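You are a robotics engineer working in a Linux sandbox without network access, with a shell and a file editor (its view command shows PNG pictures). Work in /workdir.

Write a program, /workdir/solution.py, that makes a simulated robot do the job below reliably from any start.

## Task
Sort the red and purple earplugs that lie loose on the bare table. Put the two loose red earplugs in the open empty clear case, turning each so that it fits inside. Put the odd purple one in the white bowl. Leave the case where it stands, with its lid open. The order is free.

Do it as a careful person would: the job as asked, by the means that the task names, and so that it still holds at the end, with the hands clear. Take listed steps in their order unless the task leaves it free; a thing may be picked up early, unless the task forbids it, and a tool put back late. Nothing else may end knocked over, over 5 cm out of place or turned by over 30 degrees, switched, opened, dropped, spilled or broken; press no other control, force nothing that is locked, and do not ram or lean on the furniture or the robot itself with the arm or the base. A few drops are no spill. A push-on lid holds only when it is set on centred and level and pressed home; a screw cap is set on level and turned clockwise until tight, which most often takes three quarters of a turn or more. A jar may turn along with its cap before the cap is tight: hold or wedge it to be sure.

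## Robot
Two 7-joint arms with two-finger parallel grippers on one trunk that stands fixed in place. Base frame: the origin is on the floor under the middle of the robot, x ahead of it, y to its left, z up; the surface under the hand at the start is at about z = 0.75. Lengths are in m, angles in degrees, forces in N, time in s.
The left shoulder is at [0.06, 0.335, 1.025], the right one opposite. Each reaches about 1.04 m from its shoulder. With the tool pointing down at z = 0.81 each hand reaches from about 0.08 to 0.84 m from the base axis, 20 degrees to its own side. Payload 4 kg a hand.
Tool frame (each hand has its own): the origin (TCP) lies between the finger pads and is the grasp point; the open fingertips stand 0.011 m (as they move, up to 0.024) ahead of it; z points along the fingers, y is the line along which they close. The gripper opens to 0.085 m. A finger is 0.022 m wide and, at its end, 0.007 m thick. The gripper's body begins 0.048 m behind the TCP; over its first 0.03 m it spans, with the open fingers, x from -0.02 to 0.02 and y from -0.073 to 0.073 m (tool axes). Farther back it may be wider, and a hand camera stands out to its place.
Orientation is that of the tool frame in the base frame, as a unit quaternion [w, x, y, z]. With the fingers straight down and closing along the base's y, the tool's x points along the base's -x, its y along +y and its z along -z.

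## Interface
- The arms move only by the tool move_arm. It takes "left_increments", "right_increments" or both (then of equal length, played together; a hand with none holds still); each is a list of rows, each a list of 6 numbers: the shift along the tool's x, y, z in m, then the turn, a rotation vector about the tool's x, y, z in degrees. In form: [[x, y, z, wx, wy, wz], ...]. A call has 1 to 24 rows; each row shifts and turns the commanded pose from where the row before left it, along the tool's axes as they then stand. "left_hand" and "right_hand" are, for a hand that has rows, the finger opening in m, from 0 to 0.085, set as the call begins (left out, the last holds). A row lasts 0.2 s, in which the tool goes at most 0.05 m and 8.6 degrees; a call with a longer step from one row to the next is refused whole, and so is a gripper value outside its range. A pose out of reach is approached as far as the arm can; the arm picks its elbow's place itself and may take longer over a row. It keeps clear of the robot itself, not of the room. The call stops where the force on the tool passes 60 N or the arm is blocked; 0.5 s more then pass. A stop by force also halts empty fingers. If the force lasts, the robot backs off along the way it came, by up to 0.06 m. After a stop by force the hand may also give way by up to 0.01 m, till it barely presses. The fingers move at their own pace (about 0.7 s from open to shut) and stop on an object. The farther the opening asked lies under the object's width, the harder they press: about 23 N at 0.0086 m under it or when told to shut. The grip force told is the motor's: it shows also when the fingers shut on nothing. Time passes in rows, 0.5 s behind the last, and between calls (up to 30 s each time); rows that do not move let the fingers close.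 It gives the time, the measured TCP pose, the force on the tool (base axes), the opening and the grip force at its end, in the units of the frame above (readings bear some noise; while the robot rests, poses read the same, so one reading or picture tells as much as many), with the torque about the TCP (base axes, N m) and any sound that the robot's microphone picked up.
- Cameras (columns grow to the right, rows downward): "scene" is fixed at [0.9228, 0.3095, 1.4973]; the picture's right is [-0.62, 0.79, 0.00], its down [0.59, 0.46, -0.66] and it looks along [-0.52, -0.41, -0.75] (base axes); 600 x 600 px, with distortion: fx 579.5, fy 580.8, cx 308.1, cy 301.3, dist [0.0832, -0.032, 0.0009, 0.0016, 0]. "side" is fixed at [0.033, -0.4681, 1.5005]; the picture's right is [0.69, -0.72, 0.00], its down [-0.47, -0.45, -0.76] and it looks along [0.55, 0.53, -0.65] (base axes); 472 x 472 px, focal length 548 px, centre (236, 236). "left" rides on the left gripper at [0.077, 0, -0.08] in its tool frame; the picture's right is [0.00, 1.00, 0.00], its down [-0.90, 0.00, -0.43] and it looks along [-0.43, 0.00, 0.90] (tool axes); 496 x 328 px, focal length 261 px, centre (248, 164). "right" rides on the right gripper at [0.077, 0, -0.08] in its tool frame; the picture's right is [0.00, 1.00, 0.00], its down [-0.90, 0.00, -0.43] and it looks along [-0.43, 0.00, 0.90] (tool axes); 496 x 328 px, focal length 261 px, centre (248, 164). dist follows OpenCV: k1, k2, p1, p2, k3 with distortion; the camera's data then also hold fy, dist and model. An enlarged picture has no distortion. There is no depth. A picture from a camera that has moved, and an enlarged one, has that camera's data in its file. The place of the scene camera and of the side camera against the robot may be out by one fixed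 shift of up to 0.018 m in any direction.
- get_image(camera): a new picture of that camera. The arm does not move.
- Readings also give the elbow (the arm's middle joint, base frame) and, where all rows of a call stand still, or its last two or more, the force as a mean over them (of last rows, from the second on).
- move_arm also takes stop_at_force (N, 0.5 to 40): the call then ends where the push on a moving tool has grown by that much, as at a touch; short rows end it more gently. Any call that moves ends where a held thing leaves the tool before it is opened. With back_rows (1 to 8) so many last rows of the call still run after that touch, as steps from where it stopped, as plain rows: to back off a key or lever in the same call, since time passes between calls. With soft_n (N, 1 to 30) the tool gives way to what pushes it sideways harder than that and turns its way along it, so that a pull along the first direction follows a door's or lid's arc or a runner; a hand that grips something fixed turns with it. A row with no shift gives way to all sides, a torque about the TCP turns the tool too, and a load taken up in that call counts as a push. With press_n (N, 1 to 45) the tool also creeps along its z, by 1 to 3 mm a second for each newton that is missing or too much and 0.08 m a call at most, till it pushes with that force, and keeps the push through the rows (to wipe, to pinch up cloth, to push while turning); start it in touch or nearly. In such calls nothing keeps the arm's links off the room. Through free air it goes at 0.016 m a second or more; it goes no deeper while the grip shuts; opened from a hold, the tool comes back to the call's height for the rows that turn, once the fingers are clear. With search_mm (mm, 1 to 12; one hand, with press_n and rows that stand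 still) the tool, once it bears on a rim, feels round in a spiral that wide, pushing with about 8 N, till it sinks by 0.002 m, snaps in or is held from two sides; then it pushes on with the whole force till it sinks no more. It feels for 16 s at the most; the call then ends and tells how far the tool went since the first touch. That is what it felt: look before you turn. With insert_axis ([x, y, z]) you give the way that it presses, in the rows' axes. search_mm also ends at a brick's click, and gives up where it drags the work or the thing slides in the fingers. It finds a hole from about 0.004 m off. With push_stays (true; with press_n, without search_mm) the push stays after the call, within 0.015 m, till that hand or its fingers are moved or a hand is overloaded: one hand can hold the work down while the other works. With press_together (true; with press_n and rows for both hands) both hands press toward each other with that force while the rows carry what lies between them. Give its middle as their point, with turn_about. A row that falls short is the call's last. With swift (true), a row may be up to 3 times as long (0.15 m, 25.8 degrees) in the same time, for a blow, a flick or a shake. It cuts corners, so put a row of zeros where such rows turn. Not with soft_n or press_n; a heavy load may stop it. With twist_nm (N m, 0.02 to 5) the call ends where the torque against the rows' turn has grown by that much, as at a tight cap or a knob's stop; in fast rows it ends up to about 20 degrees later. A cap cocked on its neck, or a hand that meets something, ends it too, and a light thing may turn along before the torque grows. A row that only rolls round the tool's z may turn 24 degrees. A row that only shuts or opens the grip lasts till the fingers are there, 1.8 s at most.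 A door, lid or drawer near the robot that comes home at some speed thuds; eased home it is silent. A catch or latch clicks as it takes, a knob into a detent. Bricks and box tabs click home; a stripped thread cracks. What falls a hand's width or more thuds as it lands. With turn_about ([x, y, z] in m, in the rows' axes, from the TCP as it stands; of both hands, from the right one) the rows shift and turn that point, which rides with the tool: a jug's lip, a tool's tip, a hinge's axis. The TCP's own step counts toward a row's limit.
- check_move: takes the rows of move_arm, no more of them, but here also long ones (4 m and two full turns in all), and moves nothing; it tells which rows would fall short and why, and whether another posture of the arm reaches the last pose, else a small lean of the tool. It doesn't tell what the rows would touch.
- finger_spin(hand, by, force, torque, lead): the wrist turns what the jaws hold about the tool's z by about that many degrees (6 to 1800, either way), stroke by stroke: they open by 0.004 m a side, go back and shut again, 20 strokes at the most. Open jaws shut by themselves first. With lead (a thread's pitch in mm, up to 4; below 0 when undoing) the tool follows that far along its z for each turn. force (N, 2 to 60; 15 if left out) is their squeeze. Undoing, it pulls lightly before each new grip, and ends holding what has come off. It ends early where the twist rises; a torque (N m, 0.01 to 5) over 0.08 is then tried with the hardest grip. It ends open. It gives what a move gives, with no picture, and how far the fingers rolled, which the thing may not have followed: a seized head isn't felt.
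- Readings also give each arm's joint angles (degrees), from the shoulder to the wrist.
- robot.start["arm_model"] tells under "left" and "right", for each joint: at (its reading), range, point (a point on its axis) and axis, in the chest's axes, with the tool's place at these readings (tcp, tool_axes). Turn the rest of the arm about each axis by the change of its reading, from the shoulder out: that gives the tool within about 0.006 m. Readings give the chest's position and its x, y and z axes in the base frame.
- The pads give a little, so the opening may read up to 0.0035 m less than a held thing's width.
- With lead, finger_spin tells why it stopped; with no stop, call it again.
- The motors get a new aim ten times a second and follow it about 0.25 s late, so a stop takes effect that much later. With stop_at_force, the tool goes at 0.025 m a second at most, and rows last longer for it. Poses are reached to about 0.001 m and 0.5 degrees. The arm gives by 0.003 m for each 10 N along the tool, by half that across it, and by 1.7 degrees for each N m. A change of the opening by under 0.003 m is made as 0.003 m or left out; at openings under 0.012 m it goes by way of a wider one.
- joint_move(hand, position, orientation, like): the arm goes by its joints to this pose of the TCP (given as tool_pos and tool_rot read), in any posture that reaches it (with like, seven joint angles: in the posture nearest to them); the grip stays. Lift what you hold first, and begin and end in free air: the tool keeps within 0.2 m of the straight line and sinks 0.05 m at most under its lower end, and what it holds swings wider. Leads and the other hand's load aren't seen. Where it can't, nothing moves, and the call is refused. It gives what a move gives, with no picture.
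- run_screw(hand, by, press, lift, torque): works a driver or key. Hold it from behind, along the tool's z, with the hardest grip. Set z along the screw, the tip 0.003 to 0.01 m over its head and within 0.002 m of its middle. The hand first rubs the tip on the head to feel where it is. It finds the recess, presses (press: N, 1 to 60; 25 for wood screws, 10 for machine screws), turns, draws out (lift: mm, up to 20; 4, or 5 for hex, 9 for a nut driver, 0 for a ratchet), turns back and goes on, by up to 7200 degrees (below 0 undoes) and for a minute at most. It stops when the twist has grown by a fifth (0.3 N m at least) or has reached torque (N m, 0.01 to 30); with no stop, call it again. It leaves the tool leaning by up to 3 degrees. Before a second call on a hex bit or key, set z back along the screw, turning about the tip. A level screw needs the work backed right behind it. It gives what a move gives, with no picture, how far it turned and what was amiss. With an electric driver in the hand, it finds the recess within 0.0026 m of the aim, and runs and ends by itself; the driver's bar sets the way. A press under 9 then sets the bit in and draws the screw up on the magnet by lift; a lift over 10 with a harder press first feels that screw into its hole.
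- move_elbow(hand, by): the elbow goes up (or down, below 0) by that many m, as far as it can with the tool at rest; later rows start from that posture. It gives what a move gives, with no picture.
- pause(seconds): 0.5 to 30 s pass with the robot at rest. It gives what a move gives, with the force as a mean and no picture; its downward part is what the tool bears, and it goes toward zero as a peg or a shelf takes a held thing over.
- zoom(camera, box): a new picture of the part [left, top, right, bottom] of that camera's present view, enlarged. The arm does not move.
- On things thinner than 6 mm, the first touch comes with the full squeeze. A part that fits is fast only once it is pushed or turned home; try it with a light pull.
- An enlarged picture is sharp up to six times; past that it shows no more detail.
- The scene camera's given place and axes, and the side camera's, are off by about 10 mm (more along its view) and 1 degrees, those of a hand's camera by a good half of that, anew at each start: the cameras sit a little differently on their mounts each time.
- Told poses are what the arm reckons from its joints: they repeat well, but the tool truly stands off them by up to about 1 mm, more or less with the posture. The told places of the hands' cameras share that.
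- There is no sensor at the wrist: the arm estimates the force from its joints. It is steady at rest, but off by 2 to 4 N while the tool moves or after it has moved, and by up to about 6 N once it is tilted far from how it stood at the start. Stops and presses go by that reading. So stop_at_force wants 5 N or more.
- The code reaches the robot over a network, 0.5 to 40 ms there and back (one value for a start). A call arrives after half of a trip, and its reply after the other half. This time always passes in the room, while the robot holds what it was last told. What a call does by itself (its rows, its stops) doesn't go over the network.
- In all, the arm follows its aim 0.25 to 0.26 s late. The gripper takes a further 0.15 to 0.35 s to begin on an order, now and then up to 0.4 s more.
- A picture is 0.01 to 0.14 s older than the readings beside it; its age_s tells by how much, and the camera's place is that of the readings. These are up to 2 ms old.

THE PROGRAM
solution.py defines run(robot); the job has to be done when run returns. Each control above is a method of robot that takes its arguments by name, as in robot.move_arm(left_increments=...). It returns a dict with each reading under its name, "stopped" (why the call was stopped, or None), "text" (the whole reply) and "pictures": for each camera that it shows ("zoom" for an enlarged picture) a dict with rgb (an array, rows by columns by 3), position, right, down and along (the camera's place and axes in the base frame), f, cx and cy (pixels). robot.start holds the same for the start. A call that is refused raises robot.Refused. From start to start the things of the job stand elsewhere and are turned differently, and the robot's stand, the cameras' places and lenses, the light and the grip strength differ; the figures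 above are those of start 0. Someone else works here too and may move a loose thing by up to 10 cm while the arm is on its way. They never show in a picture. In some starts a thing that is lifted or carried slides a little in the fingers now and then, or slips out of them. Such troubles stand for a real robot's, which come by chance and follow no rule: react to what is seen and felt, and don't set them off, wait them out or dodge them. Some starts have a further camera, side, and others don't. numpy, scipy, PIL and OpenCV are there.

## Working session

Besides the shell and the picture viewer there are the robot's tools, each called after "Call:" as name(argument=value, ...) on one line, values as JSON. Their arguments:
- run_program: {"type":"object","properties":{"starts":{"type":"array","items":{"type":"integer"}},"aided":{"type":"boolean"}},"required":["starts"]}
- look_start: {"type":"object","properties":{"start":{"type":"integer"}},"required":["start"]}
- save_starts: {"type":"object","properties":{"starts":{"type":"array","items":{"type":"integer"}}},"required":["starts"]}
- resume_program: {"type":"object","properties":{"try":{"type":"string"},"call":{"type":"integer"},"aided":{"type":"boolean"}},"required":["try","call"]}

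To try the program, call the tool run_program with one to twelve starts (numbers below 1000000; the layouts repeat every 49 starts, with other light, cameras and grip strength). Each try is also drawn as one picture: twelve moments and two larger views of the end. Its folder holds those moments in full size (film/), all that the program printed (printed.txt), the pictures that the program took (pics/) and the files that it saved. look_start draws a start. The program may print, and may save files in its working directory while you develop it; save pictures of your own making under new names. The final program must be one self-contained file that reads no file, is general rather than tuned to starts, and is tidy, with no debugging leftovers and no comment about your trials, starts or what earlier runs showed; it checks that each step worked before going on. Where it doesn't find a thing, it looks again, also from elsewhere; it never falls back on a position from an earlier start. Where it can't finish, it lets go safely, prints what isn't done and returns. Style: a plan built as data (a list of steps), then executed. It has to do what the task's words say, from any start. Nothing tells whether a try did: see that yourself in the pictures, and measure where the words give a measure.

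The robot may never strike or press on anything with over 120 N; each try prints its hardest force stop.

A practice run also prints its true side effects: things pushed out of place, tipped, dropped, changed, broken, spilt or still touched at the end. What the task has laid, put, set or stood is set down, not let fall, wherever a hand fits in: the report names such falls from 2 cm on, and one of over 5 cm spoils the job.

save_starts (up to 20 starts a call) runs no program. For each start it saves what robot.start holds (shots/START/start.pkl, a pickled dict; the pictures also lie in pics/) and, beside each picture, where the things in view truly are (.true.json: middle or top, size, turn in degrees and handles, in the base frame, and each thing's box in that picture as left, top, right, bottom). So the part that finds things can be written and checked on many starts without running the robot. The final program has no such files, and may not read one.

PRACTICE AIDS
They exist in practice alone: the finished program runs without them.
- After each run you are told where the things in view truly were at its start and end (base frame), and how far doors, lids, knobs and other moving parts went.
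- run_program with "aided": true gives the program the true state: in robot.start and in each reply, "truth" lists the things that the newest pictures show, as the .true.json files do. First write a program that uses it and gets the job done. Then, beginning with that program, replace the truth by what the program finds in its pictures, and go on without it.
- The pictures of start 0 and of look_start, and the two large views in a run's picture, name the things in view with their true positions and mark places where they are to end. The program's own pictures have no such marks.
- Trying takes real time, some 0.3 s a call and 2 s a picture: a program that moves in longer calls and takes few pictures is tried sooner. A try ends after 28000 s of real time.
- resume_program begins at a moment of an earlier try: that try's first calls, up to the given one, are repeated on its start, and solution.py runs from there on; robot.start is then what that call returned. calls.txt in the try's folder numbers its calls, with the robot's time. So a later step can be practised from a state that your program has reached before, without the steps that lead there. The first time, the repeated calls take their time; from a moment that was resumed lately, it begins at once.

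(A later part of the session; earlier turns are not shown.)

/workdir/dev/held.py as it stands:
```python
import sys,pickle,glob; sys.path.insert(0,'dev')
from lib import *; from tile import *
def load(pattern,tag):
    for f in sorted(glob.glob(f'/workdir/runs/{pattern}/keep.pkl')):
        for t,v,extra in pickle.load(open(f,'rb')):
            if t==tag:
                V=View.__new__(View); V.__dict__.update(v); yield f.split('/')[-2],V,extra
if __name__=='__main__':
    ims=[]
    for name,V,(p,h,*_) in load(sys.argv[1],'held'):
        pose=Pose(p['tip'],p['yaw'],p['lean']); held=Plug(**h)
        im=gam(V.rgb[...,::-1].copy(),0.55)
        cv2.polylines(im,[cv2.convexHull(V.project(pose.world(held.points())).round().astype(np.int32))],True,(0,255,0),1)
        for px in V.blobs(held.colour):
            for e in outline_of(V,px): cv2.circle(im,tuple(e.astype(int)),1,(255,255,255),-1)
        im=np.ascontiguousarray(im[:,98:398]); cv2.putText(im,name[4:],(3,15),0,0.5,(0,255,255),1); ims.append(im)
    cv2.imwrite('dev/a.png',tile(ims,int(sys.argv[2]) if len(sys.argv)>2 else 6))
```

```bash
cd /workdir; grep -E "calibration" runs/011_start2/log.txt | head -4; grep -E "release|plugs red|\] case " runs/011_start2/log.txt | head -12; echo; for s in 5 18; do grep -E "release|plugs red|\] case |grip Grip|at grip" runs/011_start$s/log.txt | sed -n 5,14p; echo; done; tail -12 runs/011_start24/log.txt; echo; grep -h "plugs red \[2" runs/011_*/log.txt; grep -h shut runs/011_*/log.txt | awk '{printf "%s/%s ",$5,$6}'; python3 dev/held.py '011_*' 7
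```

```text
[22 t41 c8] calibration left [-2.43 -4.98 -0.88  0.18 -0.23  0.41 -3.54  4.04] [0.08 0.11 0.06 0.16 0.14 0.12 0.09]
[126 t220 c30] calibration right [ 5.32  2.81 -9.68 -0.5   0.06 -2.39  1.55 -3.69] [1.37 3.99 0.43 9.49 7.8  4.83 9.99]
[148 t261 c34] calibration right [  5.     1.68 -11.29  -0.65  -0.25  -1.67   1.21  -1.12] [0.78 3.92 0.42 8.93 8.63 5.21 9.16]
[174 t302 c36] calibration right [  6.2    2.44 -12.92  -0.49   0.03  -2.07   1.89  -2.3 ] [ 1.16  2.83  0.4   8.74  8.64  5.3  10.36]
[42 t76 c8] release Pose([ 552.  -130.   761.9] yaw 26 lean [0. 0.]) [-0.053 -0.089  0.1  ] 0.0092 None
[50 t86 c10] case guesses [Case([746.7  -0.6] yaw 108.5 s 0.054), Case([735.8  29.8] yaw -70.1 s 0.038), Case([746.6  -0.5] yaw -72.1 s 0.025), Case([746.6  -0.5] yaw -162.5 s 0.025), Case([746.6  -0.5] yaw 18.8 s 0.024)]
[54 t93 c12] case Case([746.4  -1.4] yaw 108.3 s 0.178) Case([746.7  -1.4] yaw 108.5 s 0.174) [0.14, 0.16, 0.17, 0.32]
[61 t106 c13] plugs red [1.13 1.15] misfit 0.15 [Plug(r [526.5 -13.2 755.9] yaw 125 pitch 3 doubt 0.0)]
[70 t122 c13] case again [ 0.297 -0.227  0.   ] -0.3687 0.1876
[74 t127 c13] release Pose([740.5  -3.7 764.4] yaw -72 lean [11.  4.]) [-0.195  0.164 -0.541] 0.0083 None
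[80 t136 c17] case Case([746.5  -1.2] yaw 108.3 s 0.170) Case([746.8  -1.4] yaw 108.7 s 0.153) [0.12, 0.15, 0.16, 0.31]
[80 t136 c17] plugs red [1.16 1.16] misfit 0.15 [Plug(r [741.3  -4.8 758.5] yaw 108 pitch 3 doubt 0.0)]
[89 t154 c20] plugs red [1.15 1.15] misfit 0.12 [Plug(r [762.9 149.4 756.3] yaw -20 pitch 1 doubt 0.0)]
[98 t170 c21] case again [ 0.16  -0.063  0.   ] -0.4253 0.166
[102 t175 c21] release Pose([754.    1.1 768. ] yaw -71 lean [12.  1.]) [-0.933  0.078 -0.948] 0.0083 None
[108 t184 c25] case Case([746.7  -1.4] yaw 108.1 s 0.147) Case([746.6  -1.5] yaw 108.7 s 0.147) [0.08, 0.14, 0.15, 0.29]

[58 t106 c12] case Case([769.3  78. ] yaw 136.7 s 0.180) Case([768.8  78.6] yaw 137.3 s 0.187) [0.11, 0.12, 0.18, 0.32]
[65 t119 c12] plugs red [1.16 1.17] misfit 0.12 [Plug(r [ 527.7 -140.1  755.5] yaw -26 pitch -1 doubt 0.0)]
[65 t119 c13] grip Grip(Pose([ 527.7 -140.2  751.7] yaw -26 lean [0. 0.]) open 0.022 held Plug(r [ 0.   0.  -3.8] yaw 0 pitch 0 doubt 0.0) sq True cost 1.9) plug Plug(r [ 527.7 -140.2  755.5] yaw -26 pitch 0 doubt 0.0)
[70 t129 c13] at grip [ 0.728 -0.112  0.   ] None
[74 t136 c14] case again [-0.089  0.392  0.   ] 0.3602 0.1992
[78 t141 c14] release Pose([763.8  83.6 768. ] yaw 47 lean [ 4. -4.]) [ 0.158  0.107 -0.001] 0.0085 None
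[84 t152 c17] case Case([769.4  77.9] yaw 136.6 s 0.158) Case([769.   78.5] yaw 137.2 s 0.166) [0.1, 0.15, 0.16, 0.29]
[84 t152 c17] plugs red [1.13 1.15] misfit 0.17 [Plug(r [761.2  79.9 759.7] yaw 46 pitch -34 doubt 0.0)]
[93 t169 c20] plugs red [1.14 1.17] misfit 0.13 [Plug(r [761.2  80.1 759.8] yaw 46 pitch -33 doubt 0.0)]
[102 t186 c26] plugs red [1.15 1.17] misfit 0.2 [Plug(r [760.9  80.  759.1] yaw 46 pitch -33 doubt 0.0)]

[70 t121 c15] case Case([755.  -93.3] yaw 21.9 s 0.197) Case([755.2 -93.1] yaw 21.0 s 0.203) [0.11, 0.19, 0.2, 0.36]
[77 t135 c16] plugs red [1.12 1.13] misfit 0.16 [Plug(r [ 473.8 -105.   755.2] yaw 96 pitch 5 doubt 0.0)]
[77 t135 c16] grip Grip(Pose([ 473.9 -104.9  751.7] yaw -83 lean [0. 0.]) open 0.022 held Plug(r [ 0.   0.  -3.8] yaw -180 pitch 0 doubt 0.0) sq True cost 1.7) plug Plug(r [ 473.9 -104.9  755.5] yaw 97 pitch 0 doubt 0.0)
[83 t148 c16] at grip [0.075 0.932 0.301] None
[87 t156 c17] case again [0.252 0.24  0.   ] -0.06409 0.1879
[91 t160 c17] release Pose([752.8 -85.9 763. ] yaw 21 lean [3. 1.]) [-0.658 -0.703  0.462] 0.008 None
[97 t171 c20] case Case([755.2 -93.2] yaw 21.8 s 0.166) Case([755.3 -92.9] yaw 21.0 s 0.196) [0.08, 0.1, 0.17, 0.34]
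[97 t171 c20] plugs red [1.13 1.03] misfit 0.11 [Plug(r [754.1 -85.7 759.9] yaw -158 pitch -28 doubt 0.0)]
[106 t187 c22] plugs red [1.15 1.05] misfit 0.12 [Plug(r [754.  -85.8 759.6] yaw -158 pitch -28 doubt 0.0)]
[115 t204 c28] plugs red [1.15 1.05] misfit 0.12 [Plug(r [753.8 -85.9 759.6] yaw -158 pitch -28 doubt 0.0)]

[74 t144 c16] case again [-0.187 -0.163  0.   ] 0.2028 0.1855
[78 t149 c16] release Pose([670.7  67.2 762.4] yaw -4 lean [0. 0.]) [-0.069 -0.103  0.301] 0.0084 None
[84 t158 c20] case Case([671.3  74.7] yaw -3.6 s 0.180) Case([671.4  74.9] yaw -4.2 s 0.184) [0.08, 0.1, 0.18, 0.32]
[84 t158 c20] plugs red [1.17 1.15] misfit 0.12 [Plug(r [669.3  67.3 757.5] yaw -2 pitch -0 doubt 0.0)]
[101 t195 c22] plugs red [1.12 1.12] misfit 0.11 [Plug(r [878.1 119.8 755. ] yaw 75 pitch 2 doubt 0.0)]
[101 t195 c22] grip Grip(Pose([885.8 117.8 756.2] yaw -15 lean [23. -6.]) open 0.036 held Plug(r [-7.6 -0.  -2.6] yaw -90 pitch 0 doubt 0.0) sq False cost 16.9) plug Plug(r [878.  119.9 755.5] yaw 75 pitch 0 doubt 0.0)
[104 t200 c22] last look [-0.107 -0.343  0.   ]
[106 t205 c22] at grip [-0.333 -0.567 -0.171] None
[107 t207 c22] shut 0.0164 24.3
[107 t207 c22] PRINT the second red earplug in the case: the red earplug is not in the fingers
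[108 t207 c22] STOPPED move_arm stopped in row 2 (left hand): the held thing left the tool; the commanded pose is now the measured one
[109 t209 c22] STOPPED move_arm stopped in row 6 (left hand): the held thing left the tool; the commanded pose is now the measured one

[112 t201 c31] plugs red [2.28 2.25] misfit 0.12 [Plug(r [795.9  92.  757.3] yaw 11 pitch -2 doubt 0.0), Plug(r [802.9  77.5 757.3] yaw -169 pitch -1 doubt 0.0)]
[130 t226 c31] plugs red [2.35 2.31] misfit 0.12 [Plug(r [715.3  34.3 758.3] yaw 14 pitch 0 doubt 0.0), Plug(r [721.3  21.2 757.8] yaw -165 pitch -4 doubt 0.0)]
[138 t242 c36] plugs red [2.41 2.36] misfit 0.2 [Plug(r [541.5  54.1 758.1] yaw -120 pitch 2 doubt 0.0), Plug(r [550.5  43.4 757.4] yaw 58 pitch -6 doubt 0.0)]
[108 t184 c28] plugs red [2.44 2.34] misfit 0.23 [Plug(r [741.6  -4.5 759.4] yaw 110 pitch -8 doubt 0.0), Plug(r [754.    3.7 760.6] yaw -71 pitch -14 doubt 0.0)]
[131 t236 c30] plugs red [2.32 2.28] misfit 0.14 [Plug(r [684.7 -43.3 757.8] yaw -52 pitch -2 doubt 0.0), Plug(r [695.2 -39.  757.8] yaw 129 pitch 0 doubt 0.0)]
[120 t215 c32] plugs red [2.4  2.41] misfit 0.19 [Plug(r [826.1  22.1 758.6] yaw 62 pitch -3 doubt 0.0), Plug(r [812.9  30.5 758.1] yaw -115 pitch 2 doubt 0.0)]
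[116 t223 c32] plugs red [2.44 2.38] misfit 0.18 [Plug(r [ 559.  -128.4  758.1] yaw 20 pitch -3 doubt 0.0), Plug(r [ 564.  -141.   757.9] yaw 21 pitch 2 doubt 0.0)]
[126 t222 c31] plugs red [2.3  2.33] misfit 0.16 [Plug(r [788.9 -16.3 757.6] yaw 57 pitch 1 doubt 0.0), Plug(r [802.2 -25.6 757.3] yaw 55 pitch 1 doubt 0.0)]
[112 t200 c32] plugs red [2.29 2.27] misfit 0.13 [Plug(r [768.7 136.3 758.7] yaw 17 pitch 1 doubt 0.0), Plug(r [777.6 123.6 758.7] yaw -161 pitch -5 doubt 0.0)]
0.0084/12.1 0.0087/8.7 0.0093/6.1 0.0083/9.9 0.0083/10.1 0.0094/7.2 0.0079/12.9 0.0079/13.5 0.0091/6 0.0089/7.8 0.0085/11.5 0.008/14.7 0.0064/0 0.0092/4.8 0.0083/9.5 0.0083/9.9 0.0092/7 0.0088/8.8 0.0092/7.5 0.0091/6.5 0.0084/12.5 0.0164/24.3 0.0085/11.8 0.0085/10.3 0.0095/5.7 0.0089/7.1 0.0092/7.2 0.0092/7.3 0.0084/11.3 0.0096/4.1 0.0092/6.1 0.0092/10.7 0.0085/10.4 0.0076/26 0.0095/7 0.0095/5.6 
```

View /workdir/dev/a.png

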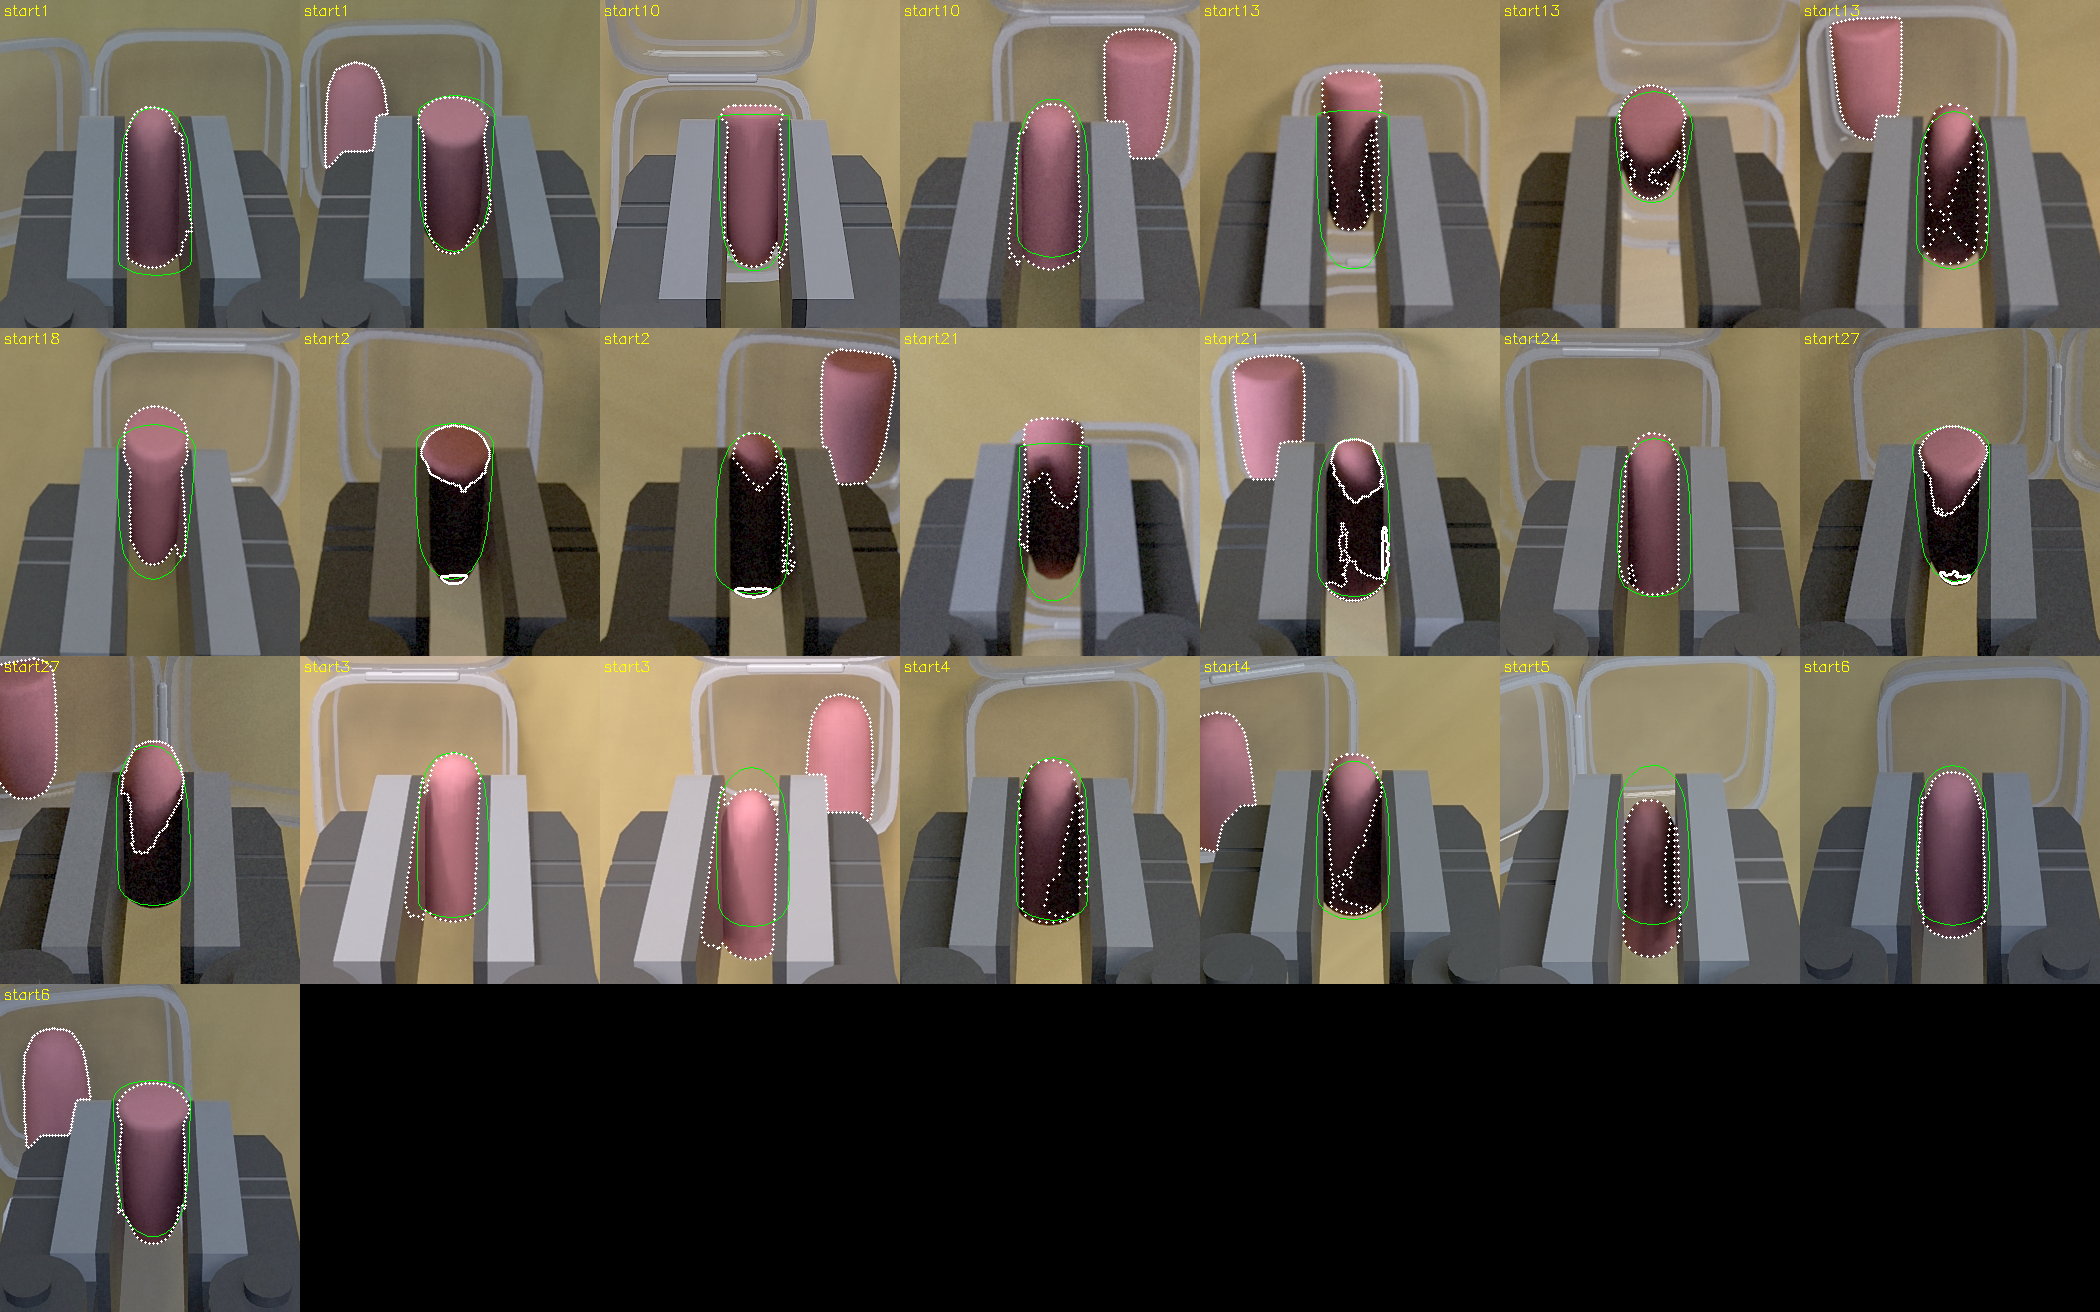

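```bash
cd /workdir && cat dev/build.sh && cat dev/p0_debug.py && cat dev/p1_see.py
```

```text
#!/bin/bash
cd /workdir
if [ "$1" = final ]; then
  cat dev/p1_see.py dev/p2_hand.py dev/p3_job.py | grep -vE '^\s*(debug|keep)\(' > solution.py
else
  cat dev/p1_see.py dev/p2_hand.py dev/p3_job.py dev/p0_debug.py $1 > solution.py
fi
cp solution.py dev/lib.py; python3 -m py_compile solution.py; python3 -m pyflakes solution.py 2>/dev/null; wc -l solution.py


# ---------------------------------------------------------------- dev only
import pickle as _pickle, time as _time
np.set_printoptions(suppress=True, precision=4, linewidth=250)
_LOG = []
def _fmt(a):
    if isinstance(a, Plug): return f"Plug({a.colour[0]} {(1000*a.centre).round(1)} yaw {wrap(a.yaw):.0f} pitch {a.pitch:.0f} doubt {a.doubt:.1f})"
    if isinstance(a, Case): return f"Case({(1000*a.centre[:2]).round(1)} yaw {wrap(a.yaw):.1f} s {a.score:.3f})"
    if isinstance(a, Pose): return f"Pose({(1000*a.tip).round(1)} yaw {a.yaw:.0f} lean {np.round(a.lean)})"
    if isinstance(a, Grip): return f"Grip({_fmt(a.pose)} open {a.opening:.3f} held {_fmt(a.held)} sq {a.square} cost {a.cost:.1f})"
    if isinstance(a, (list, tuple)): return "[" + ", ".join(_fmt(x) for x in a) + "]"
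    if isinstance(a, dict): return "{" + ", ".join(f"{k}: {_fmt(x)}" for k, x in a.items()) + "}"
    if isinstance(a, np.ndarray): return str(a.round(3 if np.abs(a).max() < 1 and a.shape == (3,) else 2))
    if isinstance(a, float): return f"{a:.4g}"
    return str(a)
_ROBOT = [None, 0, 0.0]
def debug(*a):
    with open("log.txt", "a") as f: f.write(f"[{_ROBOT[1]} t{_ROBOT[2]:.0f} c{_time.process_time():.0f}] " + " ".join(_fmt(x) for x in a) + "\n")
def keep(tag, view, *extra):
    _LOG.append((tag, {k: getattr(view, k) for k in ("rgb", "position", "axes", "focal", "middle", "distortion")}, [dict(vars(e)) if hasattr(e, "__dict__") else e for e in extra]))
    _pickle.dump(_LOG, open("keep.pkl", "wb"))
class _Spy:
    def __init__(s, robot): s.r = robot; s.start = robot.start; s.Refused = robot.Refused; s.seen = {}
    def __getattr__(s, name):
        def call(**k):
            r = getattr(s.r, name)(**k); _ROBOT[1] += 1; _ROBOT[2] = r.get("time", _ROBOT[2])
            if r.get("stopped"): debug("STOPPED", name, r["stopped"])
            return r
        return call
_run, _print = run, print
def print(*a):
    debug("PRINT", *a); _print(*a)
def run(robot):
    _run(_Spy(robot))
"""Sort the loose earplugs: the two red ones into the open clear case, the purple one into the white bowl.

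The fixed cameras give a rough map of the table. The hand cameras, whose mounts are calibrated on an
earplug, give the exact places just before each grip and each release. Lengths are in m, angles in degrees.
"""
from copy import copy
from dataclasses import dataclass, field, replace
from functools import cached_property
from itertools import product

import cv2
import numpy as np
from scipy import ndimage, optimize
from scipy.spatial.transform import Rotation

TABLE = 0.75
WORK_AREA = ((0.30, -0.55), (1.00, 0.55))

PLUG_RADIUS = 0.0055
PLUG_LEVEL = TABLE + PLUG_RADIUS
PLUG_PROFILE = ((-0.0116, 0.0055), (-0.004, 0.0055), (0.003, 0.0052), (0.007, 0.0047),
                (0.0095, 0.0037), (0.011, 0.0025), (0.0116, 0.0008))  # (along the axis, radius)
OUTLINE_BLUR = 0.45  # mm by which a patch of colour spreads beyond the thing

CASE_FLOOR = TABLE + 0.0015
CASE_RIM = TABLE + 0.0107
CASE_HALF = 0.0165  # from the middle to the centre line of the rim
CASE_WALL = 0.0015
CASE_CORNER = 0.0068
CASE_HINGE = 0.018
LID_OPEN = 145.0

BOWL_RADIUS = 0.059
BOWL_RIM = TABLE + 0.046
BOWL_FLOOR = TABLE + 0.0065


# ---------------------------------------------------------------- geometry

def heading(angle):
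    return np.array([np.cos(np.radians(angle)), np.sin(np.radians(angle))])


def bearing(vector):
    return float(np.degrees(np.arctan2(vector[1], vector[0])))


def wrap(angle, period=360.0):
    return (angle + period / 2) % period - period / 2


def gap(a, b):
    """Distance between two points, seen from above."""
    return float(np.hypot(a[0] - b[0], a[1] - b[1]))


def turn(yaw, pitch=0.0):
    (cy, sy), (cp, sp) = heading(yaw), heading(pitch)
    return np.array([[cy * cp, -sy, -cy * sp], [sy * cp, cy, -sy * sp], [sp, 0.0, cp]])


def elevation(direction):
    return float(np.degrees(np.arctan2(direction[2], np.hypot(direction[0], direction[1]))))


def circle(radius, count):
    return radius * heading(np.arange(count) * 360.0 / count).T


def at_height(xy, z):
    xy = np.asarray(xy, float)[..., :2]
    return np.concatenate([xy, np.full(xy.shape[:-1] + (1,), z)], axis=-1)


def rounded_square(half, corner):
    """Points round a square with rounded corners, and their outward normals."""
    flat = half - corner
    bends = heading(np.array([15.0, 45.0, 75.0])).T
    points = np.vstack([[[half, y] for y in np.linspace(-flat, flat, 7)], flat + corner * bends])
    normals = np.vstack([[[1.0, 0.0]] * 7, bends])
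    quarters = [turn(angle)[:2, :2].T for angle in (0, 90, 180, 270)]
    return np.vstack([points @ q for q in quarters]), np.vstack([normals @ q for q in quarters])


RIM_POINTS, RIM_NORMALS = rounded_square(CASE_HALF, CASE_CORNER)
PLUG_POINTS = np.array([[x, *yz] for x, radius in PLUG_PROFILE for yz in circle(radius, 20)])
OUTLINE_NORMALS = circle(1.0, 48)


@dataclass
class Plug:
    colour: str
    centre: np.ndarray
    yaw: float
    pitch: float = 0.0
    bare: float = 1.0  # share of its surroundings that is bare table
    vivid: float = 1.0  # share of it that shows the full colour
    size: float = 1.0  # its area in the picture, in plugs

    @property
    def axis(self):
        return turn(self.yaw, self.pitch)[:, 0]

    @property
    def doubt(self):
        """0 for a plain plug on the bare table; over 2 for a scrap of colour or one wrapped in plastic."""
        return (max(0.0, 1 - self.bare / 0.4) + 4 * max(0.0, 0.65 - self.vivid)
                + 3 * max(0.0, abs(np.log(self.size / 1.1)) - 0.25))

    def points(self):
        return self.centre + PLUG_POINTS @ turn(self.yaw, self.pitch).T

    def spine(self):
        """Points on the axis, along the thick part."""
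        return self.centre + np.linspace(-0.010, 0.007, 12)[:, None] * self.axis

    def top(self, points, margin):
        """Height of the plug under each point; 0 beside it."""
        spine = self.spine()
        beside = np.linalg.norm(points[:, None, :2] - spine[:, :2], axis=2)
        return np.where(beside < PLUG_RADIUS + margin, spine[:, 2] + PLUG_RADIUS, 0.0).max(axis=1)


@dataclass
class Case:
    """The open case; yaw points from its middle to the hinge."""
    centre: np.ndarray
    yaw: float
    score: float = 0.0

    def world(self, local):
        return local @ turn(self.yaw).T + at_height(self.centre, 0.0)

    def local(self, points):
        return (points - at_height(self.centre, 0.0)) @ turn(self.yaw)

    def rim(self, outward=0.0):
        return self.world(at_height(RIM_POINTS + outward * RIM_NORMALS, CASE_RIM))

    def lid(self, outward=0.0):
        x, y = (RIM_POINTS + outward * RIM_NORMALS).T
        run, rise = heading(180.0 - LID_OPEN)
        reach = CASE_HINGE - x
        return self.world(np.column_stack([CASE_HINGE + run * reach, y, CASE_RIM - 0.0007 + rise * reach]))

    def room(self, points):
        """Distance of each point from the wall's inner face, seen from above; below 0 beyond it."""
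        beyond = np.abs(self.local(points)[:, :2]) - (CASE_HALF - CASE_CORNER)
        from_core = np.linalg.norm(np.maximum(beyond, 0.0), axis=1) + np.minimum(beyond.max(axis=1), 0.0)
        return CASE_CORNER - CASE_WALL / 2 - from_core

    def top(self, points, margin):
        """Height of the floor, the rim or the lid under each point; 0 beside the case."""
        room = self.room(points)
        box = np.select([room > margin, room > -CASE_WALL - margin], [CASE_FLOOR, CASE_RIM], 0.0)
        x, y, _ = self.local(points).T
        run, rise = heading(180.0 - LID_OPEN)
        out = x - CASE_HINGE + margin
        over_lid = (out > 0) & (out < 2 * (CASE_HINGE * run + margin)) & (np.abs(y) < CASE_HINGE + margin)
        return np.where(over_lid, CASE_RIM + out * rise / run, box)

    def holds(self, plug):
        """Whether the plug lies flat on the floor of the case."""
        points = plug.points()
        return self.room(points).min() > -0.0015 and points[:, 2].max() < CASE_FLOOR + 2 * PLUG_RADIUS + 0.003


# ---------------------------------------------------------------- seeing

class View:
    """A picture together with the camera that took it."""

    def __init__(self, picture):
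        self.rgb = picture.get("rgb")
        self.position = np.array(picture["position"], float)
        self.axes = np.array([picture["right"], picture["down"], picture["along"]], float)
        self.focal = np.array([picture["f"], picture.get("fy", picture["f"])], float)
        self.middle = np.array([picture["cx"], picture["cy"]], float) - 0.5
        self.distortion = np.array(picture.get("dist", np.zeros(5)), float)

    def placed(self, position, axes):
        view = copy(self)
        view.position, view.axes = position, axes
        return view

    def project(self, points):
        local = (np.asarray(points, float) - self.position) @ self.axes.T
        plane = local[..., :2] / np.maximum(local[..., 2:], 1e-3)
        if self.distortion.any():
            k1, k2, p1, p2, k3 = self.distortion
            x, y = plane[..., 0], plane[..., 1]
            r2 = np.minimum(x * x + y * y, 1.0)
            swell = 1 + r2 * (k1 + r2 * (k2 + r2 * k3))
            plane = np.stack([x * swell + 2 * p1 * x * y + p2 * (r2 + 2 * x * x),
                              y * swell + p1 * (r2 + 2 * y * y) + 2 * p2 * x * y], axis=-1)
        return plane * self.focal + self.middle

    def rays(self, pixels):
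        plane = (np.asarray(pixels, float).reshape(-1, 2) - self.middle) / self.focal
        if self.distortion.any():
            plane = cv2.undistortPoints(plane[:, None], np.eye(3), self.distortion)[:, 0]
        return at_height(plane, 1.0) @ self.axes

    def ground(self, pixels, z):
        """Where the rays through these pixels meet the level z."""
        rays = self.rays(pixels)
        return self.position + rays * (z - self.position[2]) / np.minimum(rays[:, 2:], -1e-3)

    def pixel_size(self, point):
        return float((np.asarray(point) - self.position) @ self.axes[2]) / self.focal[0]

    def sees(self, points, margin=0.0):
        pixels = self.project(points)
        return np.all((pixels >= margin) & (pixels <= np.array(self.rgb.shape[1::-1]) - 1 - margin), axis=-1)

    def sample(self, image, points):
        """Values of an image of this view at points in space; NaN outside the picture."""
        pixels = self.project(points)
        return ndimage.map_coordinates(image, [pixels[..., 1], pixels[..., 0]], order=1, cval=np.nan)

    @cached_property
    def smooth(self):
        return cv2.GaussianBlur(self.rgb.astype(np.float32), (0, 0), 0.8)

    @cached_property
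    def chroma(self):
        """log(R/G) and log(B/G), which shade and exposure leave nearly unchanged."""
        log = np.log(self.smooth + 2.0)
        return log[..., 0] - log[..., 1], log[..., 2] - log[..., 1]

    @cached_property
    def wood(self):
        """1 where the picture shows the yellow table top."""
        red, blue = self.chroma
        return ((blue < -0.3) & (red > -0.1) & (red < 0.45) & (self.smooth[..., 1] > 12)).astype(np.float32)

    def paint(self, colour):
        """Masks of the sure core and of the whole extent of things in this earplug colour."""
        red, blue = self.chroma
        if colour == "red":
            tint = red + 0.35 * blue
            core, extent = (tint > 0.52) & (blue > -0.15), (tint > 0.36) & (blue > -0.6)
        else:
            tint = blue + 0.9 * red
            core = (tint > 0.3) & (blue > 0.26) & (red < 0.3) & (red > -0.15)
            extent = (tint > 0.15) & (blue > -0.2) & (red < 0.45) & (red > -0.15)
        lit = self.smooth.max(axis=2)
        return core & (lit > 14), extent & (lit > 6)

    def blobs(self, colour):
        """Pixel lists of the connected patches in this colour."""
        core, extent = self.paint(colour)
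        extent = cv2.morphologyEx(extent.astype(np.uint8), cv2.MORPH_OPEN, np.ones((3, 3), np.uint8))
        labels, _ = ndimage.label(extent)
        found = []
        for label, box in enumerate(ndimage.find_objects(labels), 1):
            patch = labels[box] == label
            if (patch & core[box]).sum() >= max(4, 0.12 * patch.sum()):
                rows, columns = np.nonzero(ndimage.binary_fill_holes(patch))
                found.append(np.column_stack([columns + box[1].start, rows + box[0].start]))
        return found


def table_grid(low, high, step, z):
    x, y = np.meshgrid(np.arange(low[0], high[0], step), np.arange(low[1], high[1], step))
    return at_height(np.stack([x, y], axis=-1), z)


def in_work_area(point):
    low, high = WORK_AREA
    return low[0] < point[0] < high[0] and low[1] < point[1] < high[1]


def best_peaks(score, count, spacing):
    peaks = np.argwhere((score == ndimage.maximum_filter(score, spacing)) & (score > 0))
    return [tuple(peak) for peak in peaks[np.argsort(-score[tuple(peaks.T)])[:count]]]


def rough_plug(view, pixels, colour, z):
    """A patch read as one plug whose axis lies at the level z."""
    spots = view.ground(pixels, z)
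    centre = spots.mean(axis=0)
    spread = np.cov(spots[:, :2].T)
    plug = Plug(colour, centre, bearing(np.linalg.eigh(spread)[1][:, 1]))
    outline = cv2.convexHull(view.project(plug.points()).astype(np.float32))
    plug.size = len(pixels) / max(cv2.contourArea(outline), 1.0)
    around = view.sample(view.wood, at_height(centre[:2] + np.vstack([circle(r, 24) for r in (0.02, 0.026)]), z))
    plug.bare = float(np.nanmean(around)) if np.isfinite(around).any() else 0.0
    plug.vivid = float(view.paint(colour)[0][pixels[:, 1], pixels[:, 0]].mean())
    return plug


def find_plugs(view, colour, z=PLUG_LEVEL):
    """Every patch of this colour in the work area that could be a plug, with its pixels."""
    found = [(rough_plug(view, pixels, colour, z), pixels) for pixels in view.blobs(colour)]
    return [(plug, pixels) for plug, pixels in found if in_work_area(plug.centre) and 0.25 < plug.size < 3.2]


def outline_of(view, pixels):
    """Up to about 80 points on the edge of a patch, less those on the picture's border."""
    mask = np.zeros(view.rgb.shape[:2], np.uint8)
    mask[pixels[:, 1], pixels[:, 0]] = 1
    edge = np.vstack(cv2.findContours(mask, cv2.RETR_EXTERNAL, cv2.CHAIN_APPROX_NONE)[0])[:, 0]
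    edge = edge[::max(1, len(edge) // 80)]
    return edge[np.all((edge > 0) & (edge < np.array(mask.shape[::-1]) - 1), axis=1)].astype(float)


def outline_misfit(view, edge, plugs):
    """Signed distances in mm of edge points from the joint outline of the plugs."""
    distances = []
    for plug in plugs:
        support = (view.project(plug.points()) @ OUTLINE_NORMALS.T).max(axis=0)
        distances.append((edge @ OUTLINE_NORMALS.T - support).max(axis=1) + 0.5)
    return np.min(distances, axis=0) * view.pixel_size(plugs[0].centre) * 1000 - OUTLINE_BLUR


def fit_plugs(sightings, guesses, lying=True):
    """Fit the plug shape to (view, pixels) sightings; height and pitch stay as guessed if lying.

    Returns the plugs and the mean misfit of their outline in mm.
    """
    edges = [(view, outline_of(view, pixels)) for view, pixels in sightings]
    free = 3 if lying else 5

    def shaped(values, flips):
        steps = np.pad(values.reshape(len(guesses), free), ((0, 0), (0, 5 - free)))
        return [replace(g, centre=g.centre + s[[0, 1, 3]] / 1000, yaw=g.yaw + flip + 5 * s[2],
                        pitch=(-g.pitch if flip else g.pitch) + 5 * s[4])
                for g, s, flip in zip(guesses, steps, flips)]

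    def misfit(values, flips):
        plugs = shaped(values, flips)
        return np.concatenate([outline_misfit(view, edge, plugs) for view, edge in edges] + [0.03 * values])

    start = np.full(free * len(guesses), 0.01)
    fits = [(optimize.least_squares(misfit, start, args=(flips,), loss="soft_l1", f_scale=0.3, x_scale=100.0,
                                    max_nfev=30), flips) for flips in product((0, 180), repeat=len(guesses))]
    fit, flips = min(fits, key=lambda pair: pair[0].cost)
    return shaped(fit.x, flips), float(np.abs(fit.fun).mean())


def find_bowl(view, low, high):
    """Middle of the best round, bowl-sized patch of white, and how well it fits (0 to 1)."""
    step = 0.002
    grid = table_grid(np.subtract(low, 0.08), np.add(high, 0.08), step, BOWL_RIM)
    red, blue = view.chroma
    white = (np.abs(red + 0.05) < 0.22) & (np.abs(blue - 0.03) < 0.3) & (view.smooth[..., 1] > 20)
    white = np.nan_to_num(view.sample(white.astype(np.float32), grid))
    wood = np.nan_to_num(view.sample(view.wood, grid))
    radius = step * np.hypot(*np.mgrid[-40:41, -40:41])

    def share(image, inner, outer):
        band = ((radius >= inner) & (radius < outer)).astype(np.float32)
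        return cv2.filter2D(image, -1, band / band.sum(), borderType=cv2.BORDER_CONSTANT)

    score = (share(white, 0.0, BOWL_RADIUS - 0.01) * share(white, BOWL_RADIUS - 0.01, BOWL_RADIUS)
             * share(wood, BOWL_RADIUS + 0.001, BOWL_RADIUS + 0.011))
    peak = np.unravel_index(score.argmax(), score.shape)
    return at_height(grid[peak], BOWL_FLOOR), float(score[peak])


def rim_image(view, point):
    """Blueness of the picture, in which the clear plastic's edges stand out from the wood."""
    blur = max(0.0004 / view.pixel_size(point), 0.3)
    return cv2.GaussianBlur(np.minimum(view.chroma[1], 0.15), (0, 0), blur)


def ridge(view, image, ring, width):
    """How much bluer the picture is on a ring than on both sides of it; NaN outside the picture."""
    inner, on, outer = view.sample(image, np.stack([ring(-width), ring(0.0), ring(width)]))
    return np.clip(on - 0.5 * (inner + outer) - 0.25 * np.abs(inner - outer), -0.05, 0.3)


def case_score(view, image, case, width, lid_weight):
    rim, lid = (np.nan_to_num(ridge(view, image, ring, width)) for ring in (case.rim, case.lid))
    weakest_side = rim.reshape(4, -1).mean(axis=1).min()
    return float((0.75 * rim.mean() + 0.25 * weakest_side + lid_weight * lid.mean()) / (1 + lid_weight))


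def fit_case(view, guess, lid_weight=0.15, image=None):
    """Move a guess onto the nearest rim in the picture."""
    image = rim_image(view, guess.centre) if image is None else image
    narrow = max(0.0017, 1.6 * view.pixel_size(guess.centre))

    def moved(values):
        return Case(guess.centre + [values[0] / 1000, values[1] / 1000, 0.0], guess.yaw + 3 * values[2])

    fit = optimize.minimize(lambda values: -case_score(view, image, moved(values), narrow, lid_weight),
                            np.zeros(3), method="Nelder-Mead",
                            options={"initial_simplex": np.vstack([np.zeros(3), np.eye(3)]),
                                     "xatol": 0.05, "fatol": 1e-4})
    case = moved(fit.x)
    case.score = -fit.fun
    return case


def find_cases(view, low, high, count=6):
    """Open cases in this part of the table, the likeliest first."""
    step = 0.001
    grid = table_grid(np.subtract(low, 0.025), np.add(high, 0.025), step, CASE_RIM)
    visible = grid[view.sees(grid)]
    if len(visible) < 2500:
        return []
    grid = table_grid(visible.min(axis=0), visible.max(axis=0), step, CASE_RIM)
    image = rim_image(view, visible.mean(axis=0))
    flat = np.nan_to_num(view.sample(image, grid), nan=0.15)
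    lines = np.minimum(cv2.morphologyEx(flat, cv2.MORPH_TOPHAT, np.ones((7, 7), np.uint8)), 0.3)
    yaws = np.arange(0.0, 90.0, 7.5)
    scores = []
    for yaw in yaws:
        kernel = np.zeros((61, 61), np.float32)
        for outward, weight in ((0.0, 1.0), (0.004, -0.6), (-0.007, -0.4)):
            cells = np.round(Case(np.zeros(3), yaw).rim(outward)[:, :2] / step).astype(int) + 30
            np.add.at(kernel, (cells[:, 1], cells[:, 0]), weight / len(cells))
        scores.append(cv2.filter2D(lines, -1, cv2.GaussianBlur(kernel, (0, 0), 0.8)))
    scores = np.array(scores)
    cases = []
    for peak in best_peaks(scores.max(axis=0), count, 11):
        yaw = yaws[scores[(slice(None), *peak)].argmax()]
        for side in (0, 90, 180, 270):
            case = fit_case(view, Case(grid[peak], yaw + side), 1.0, image)
            around = view.sample(view.wood, case.rim(0.012))
            case.score *= min(1.0, float(np.nan_to_num(around, nan=0.5).mean()) / 0.5)
            cases.append(case)
    return sorted(cases, key=lambda case: -case.score)
```

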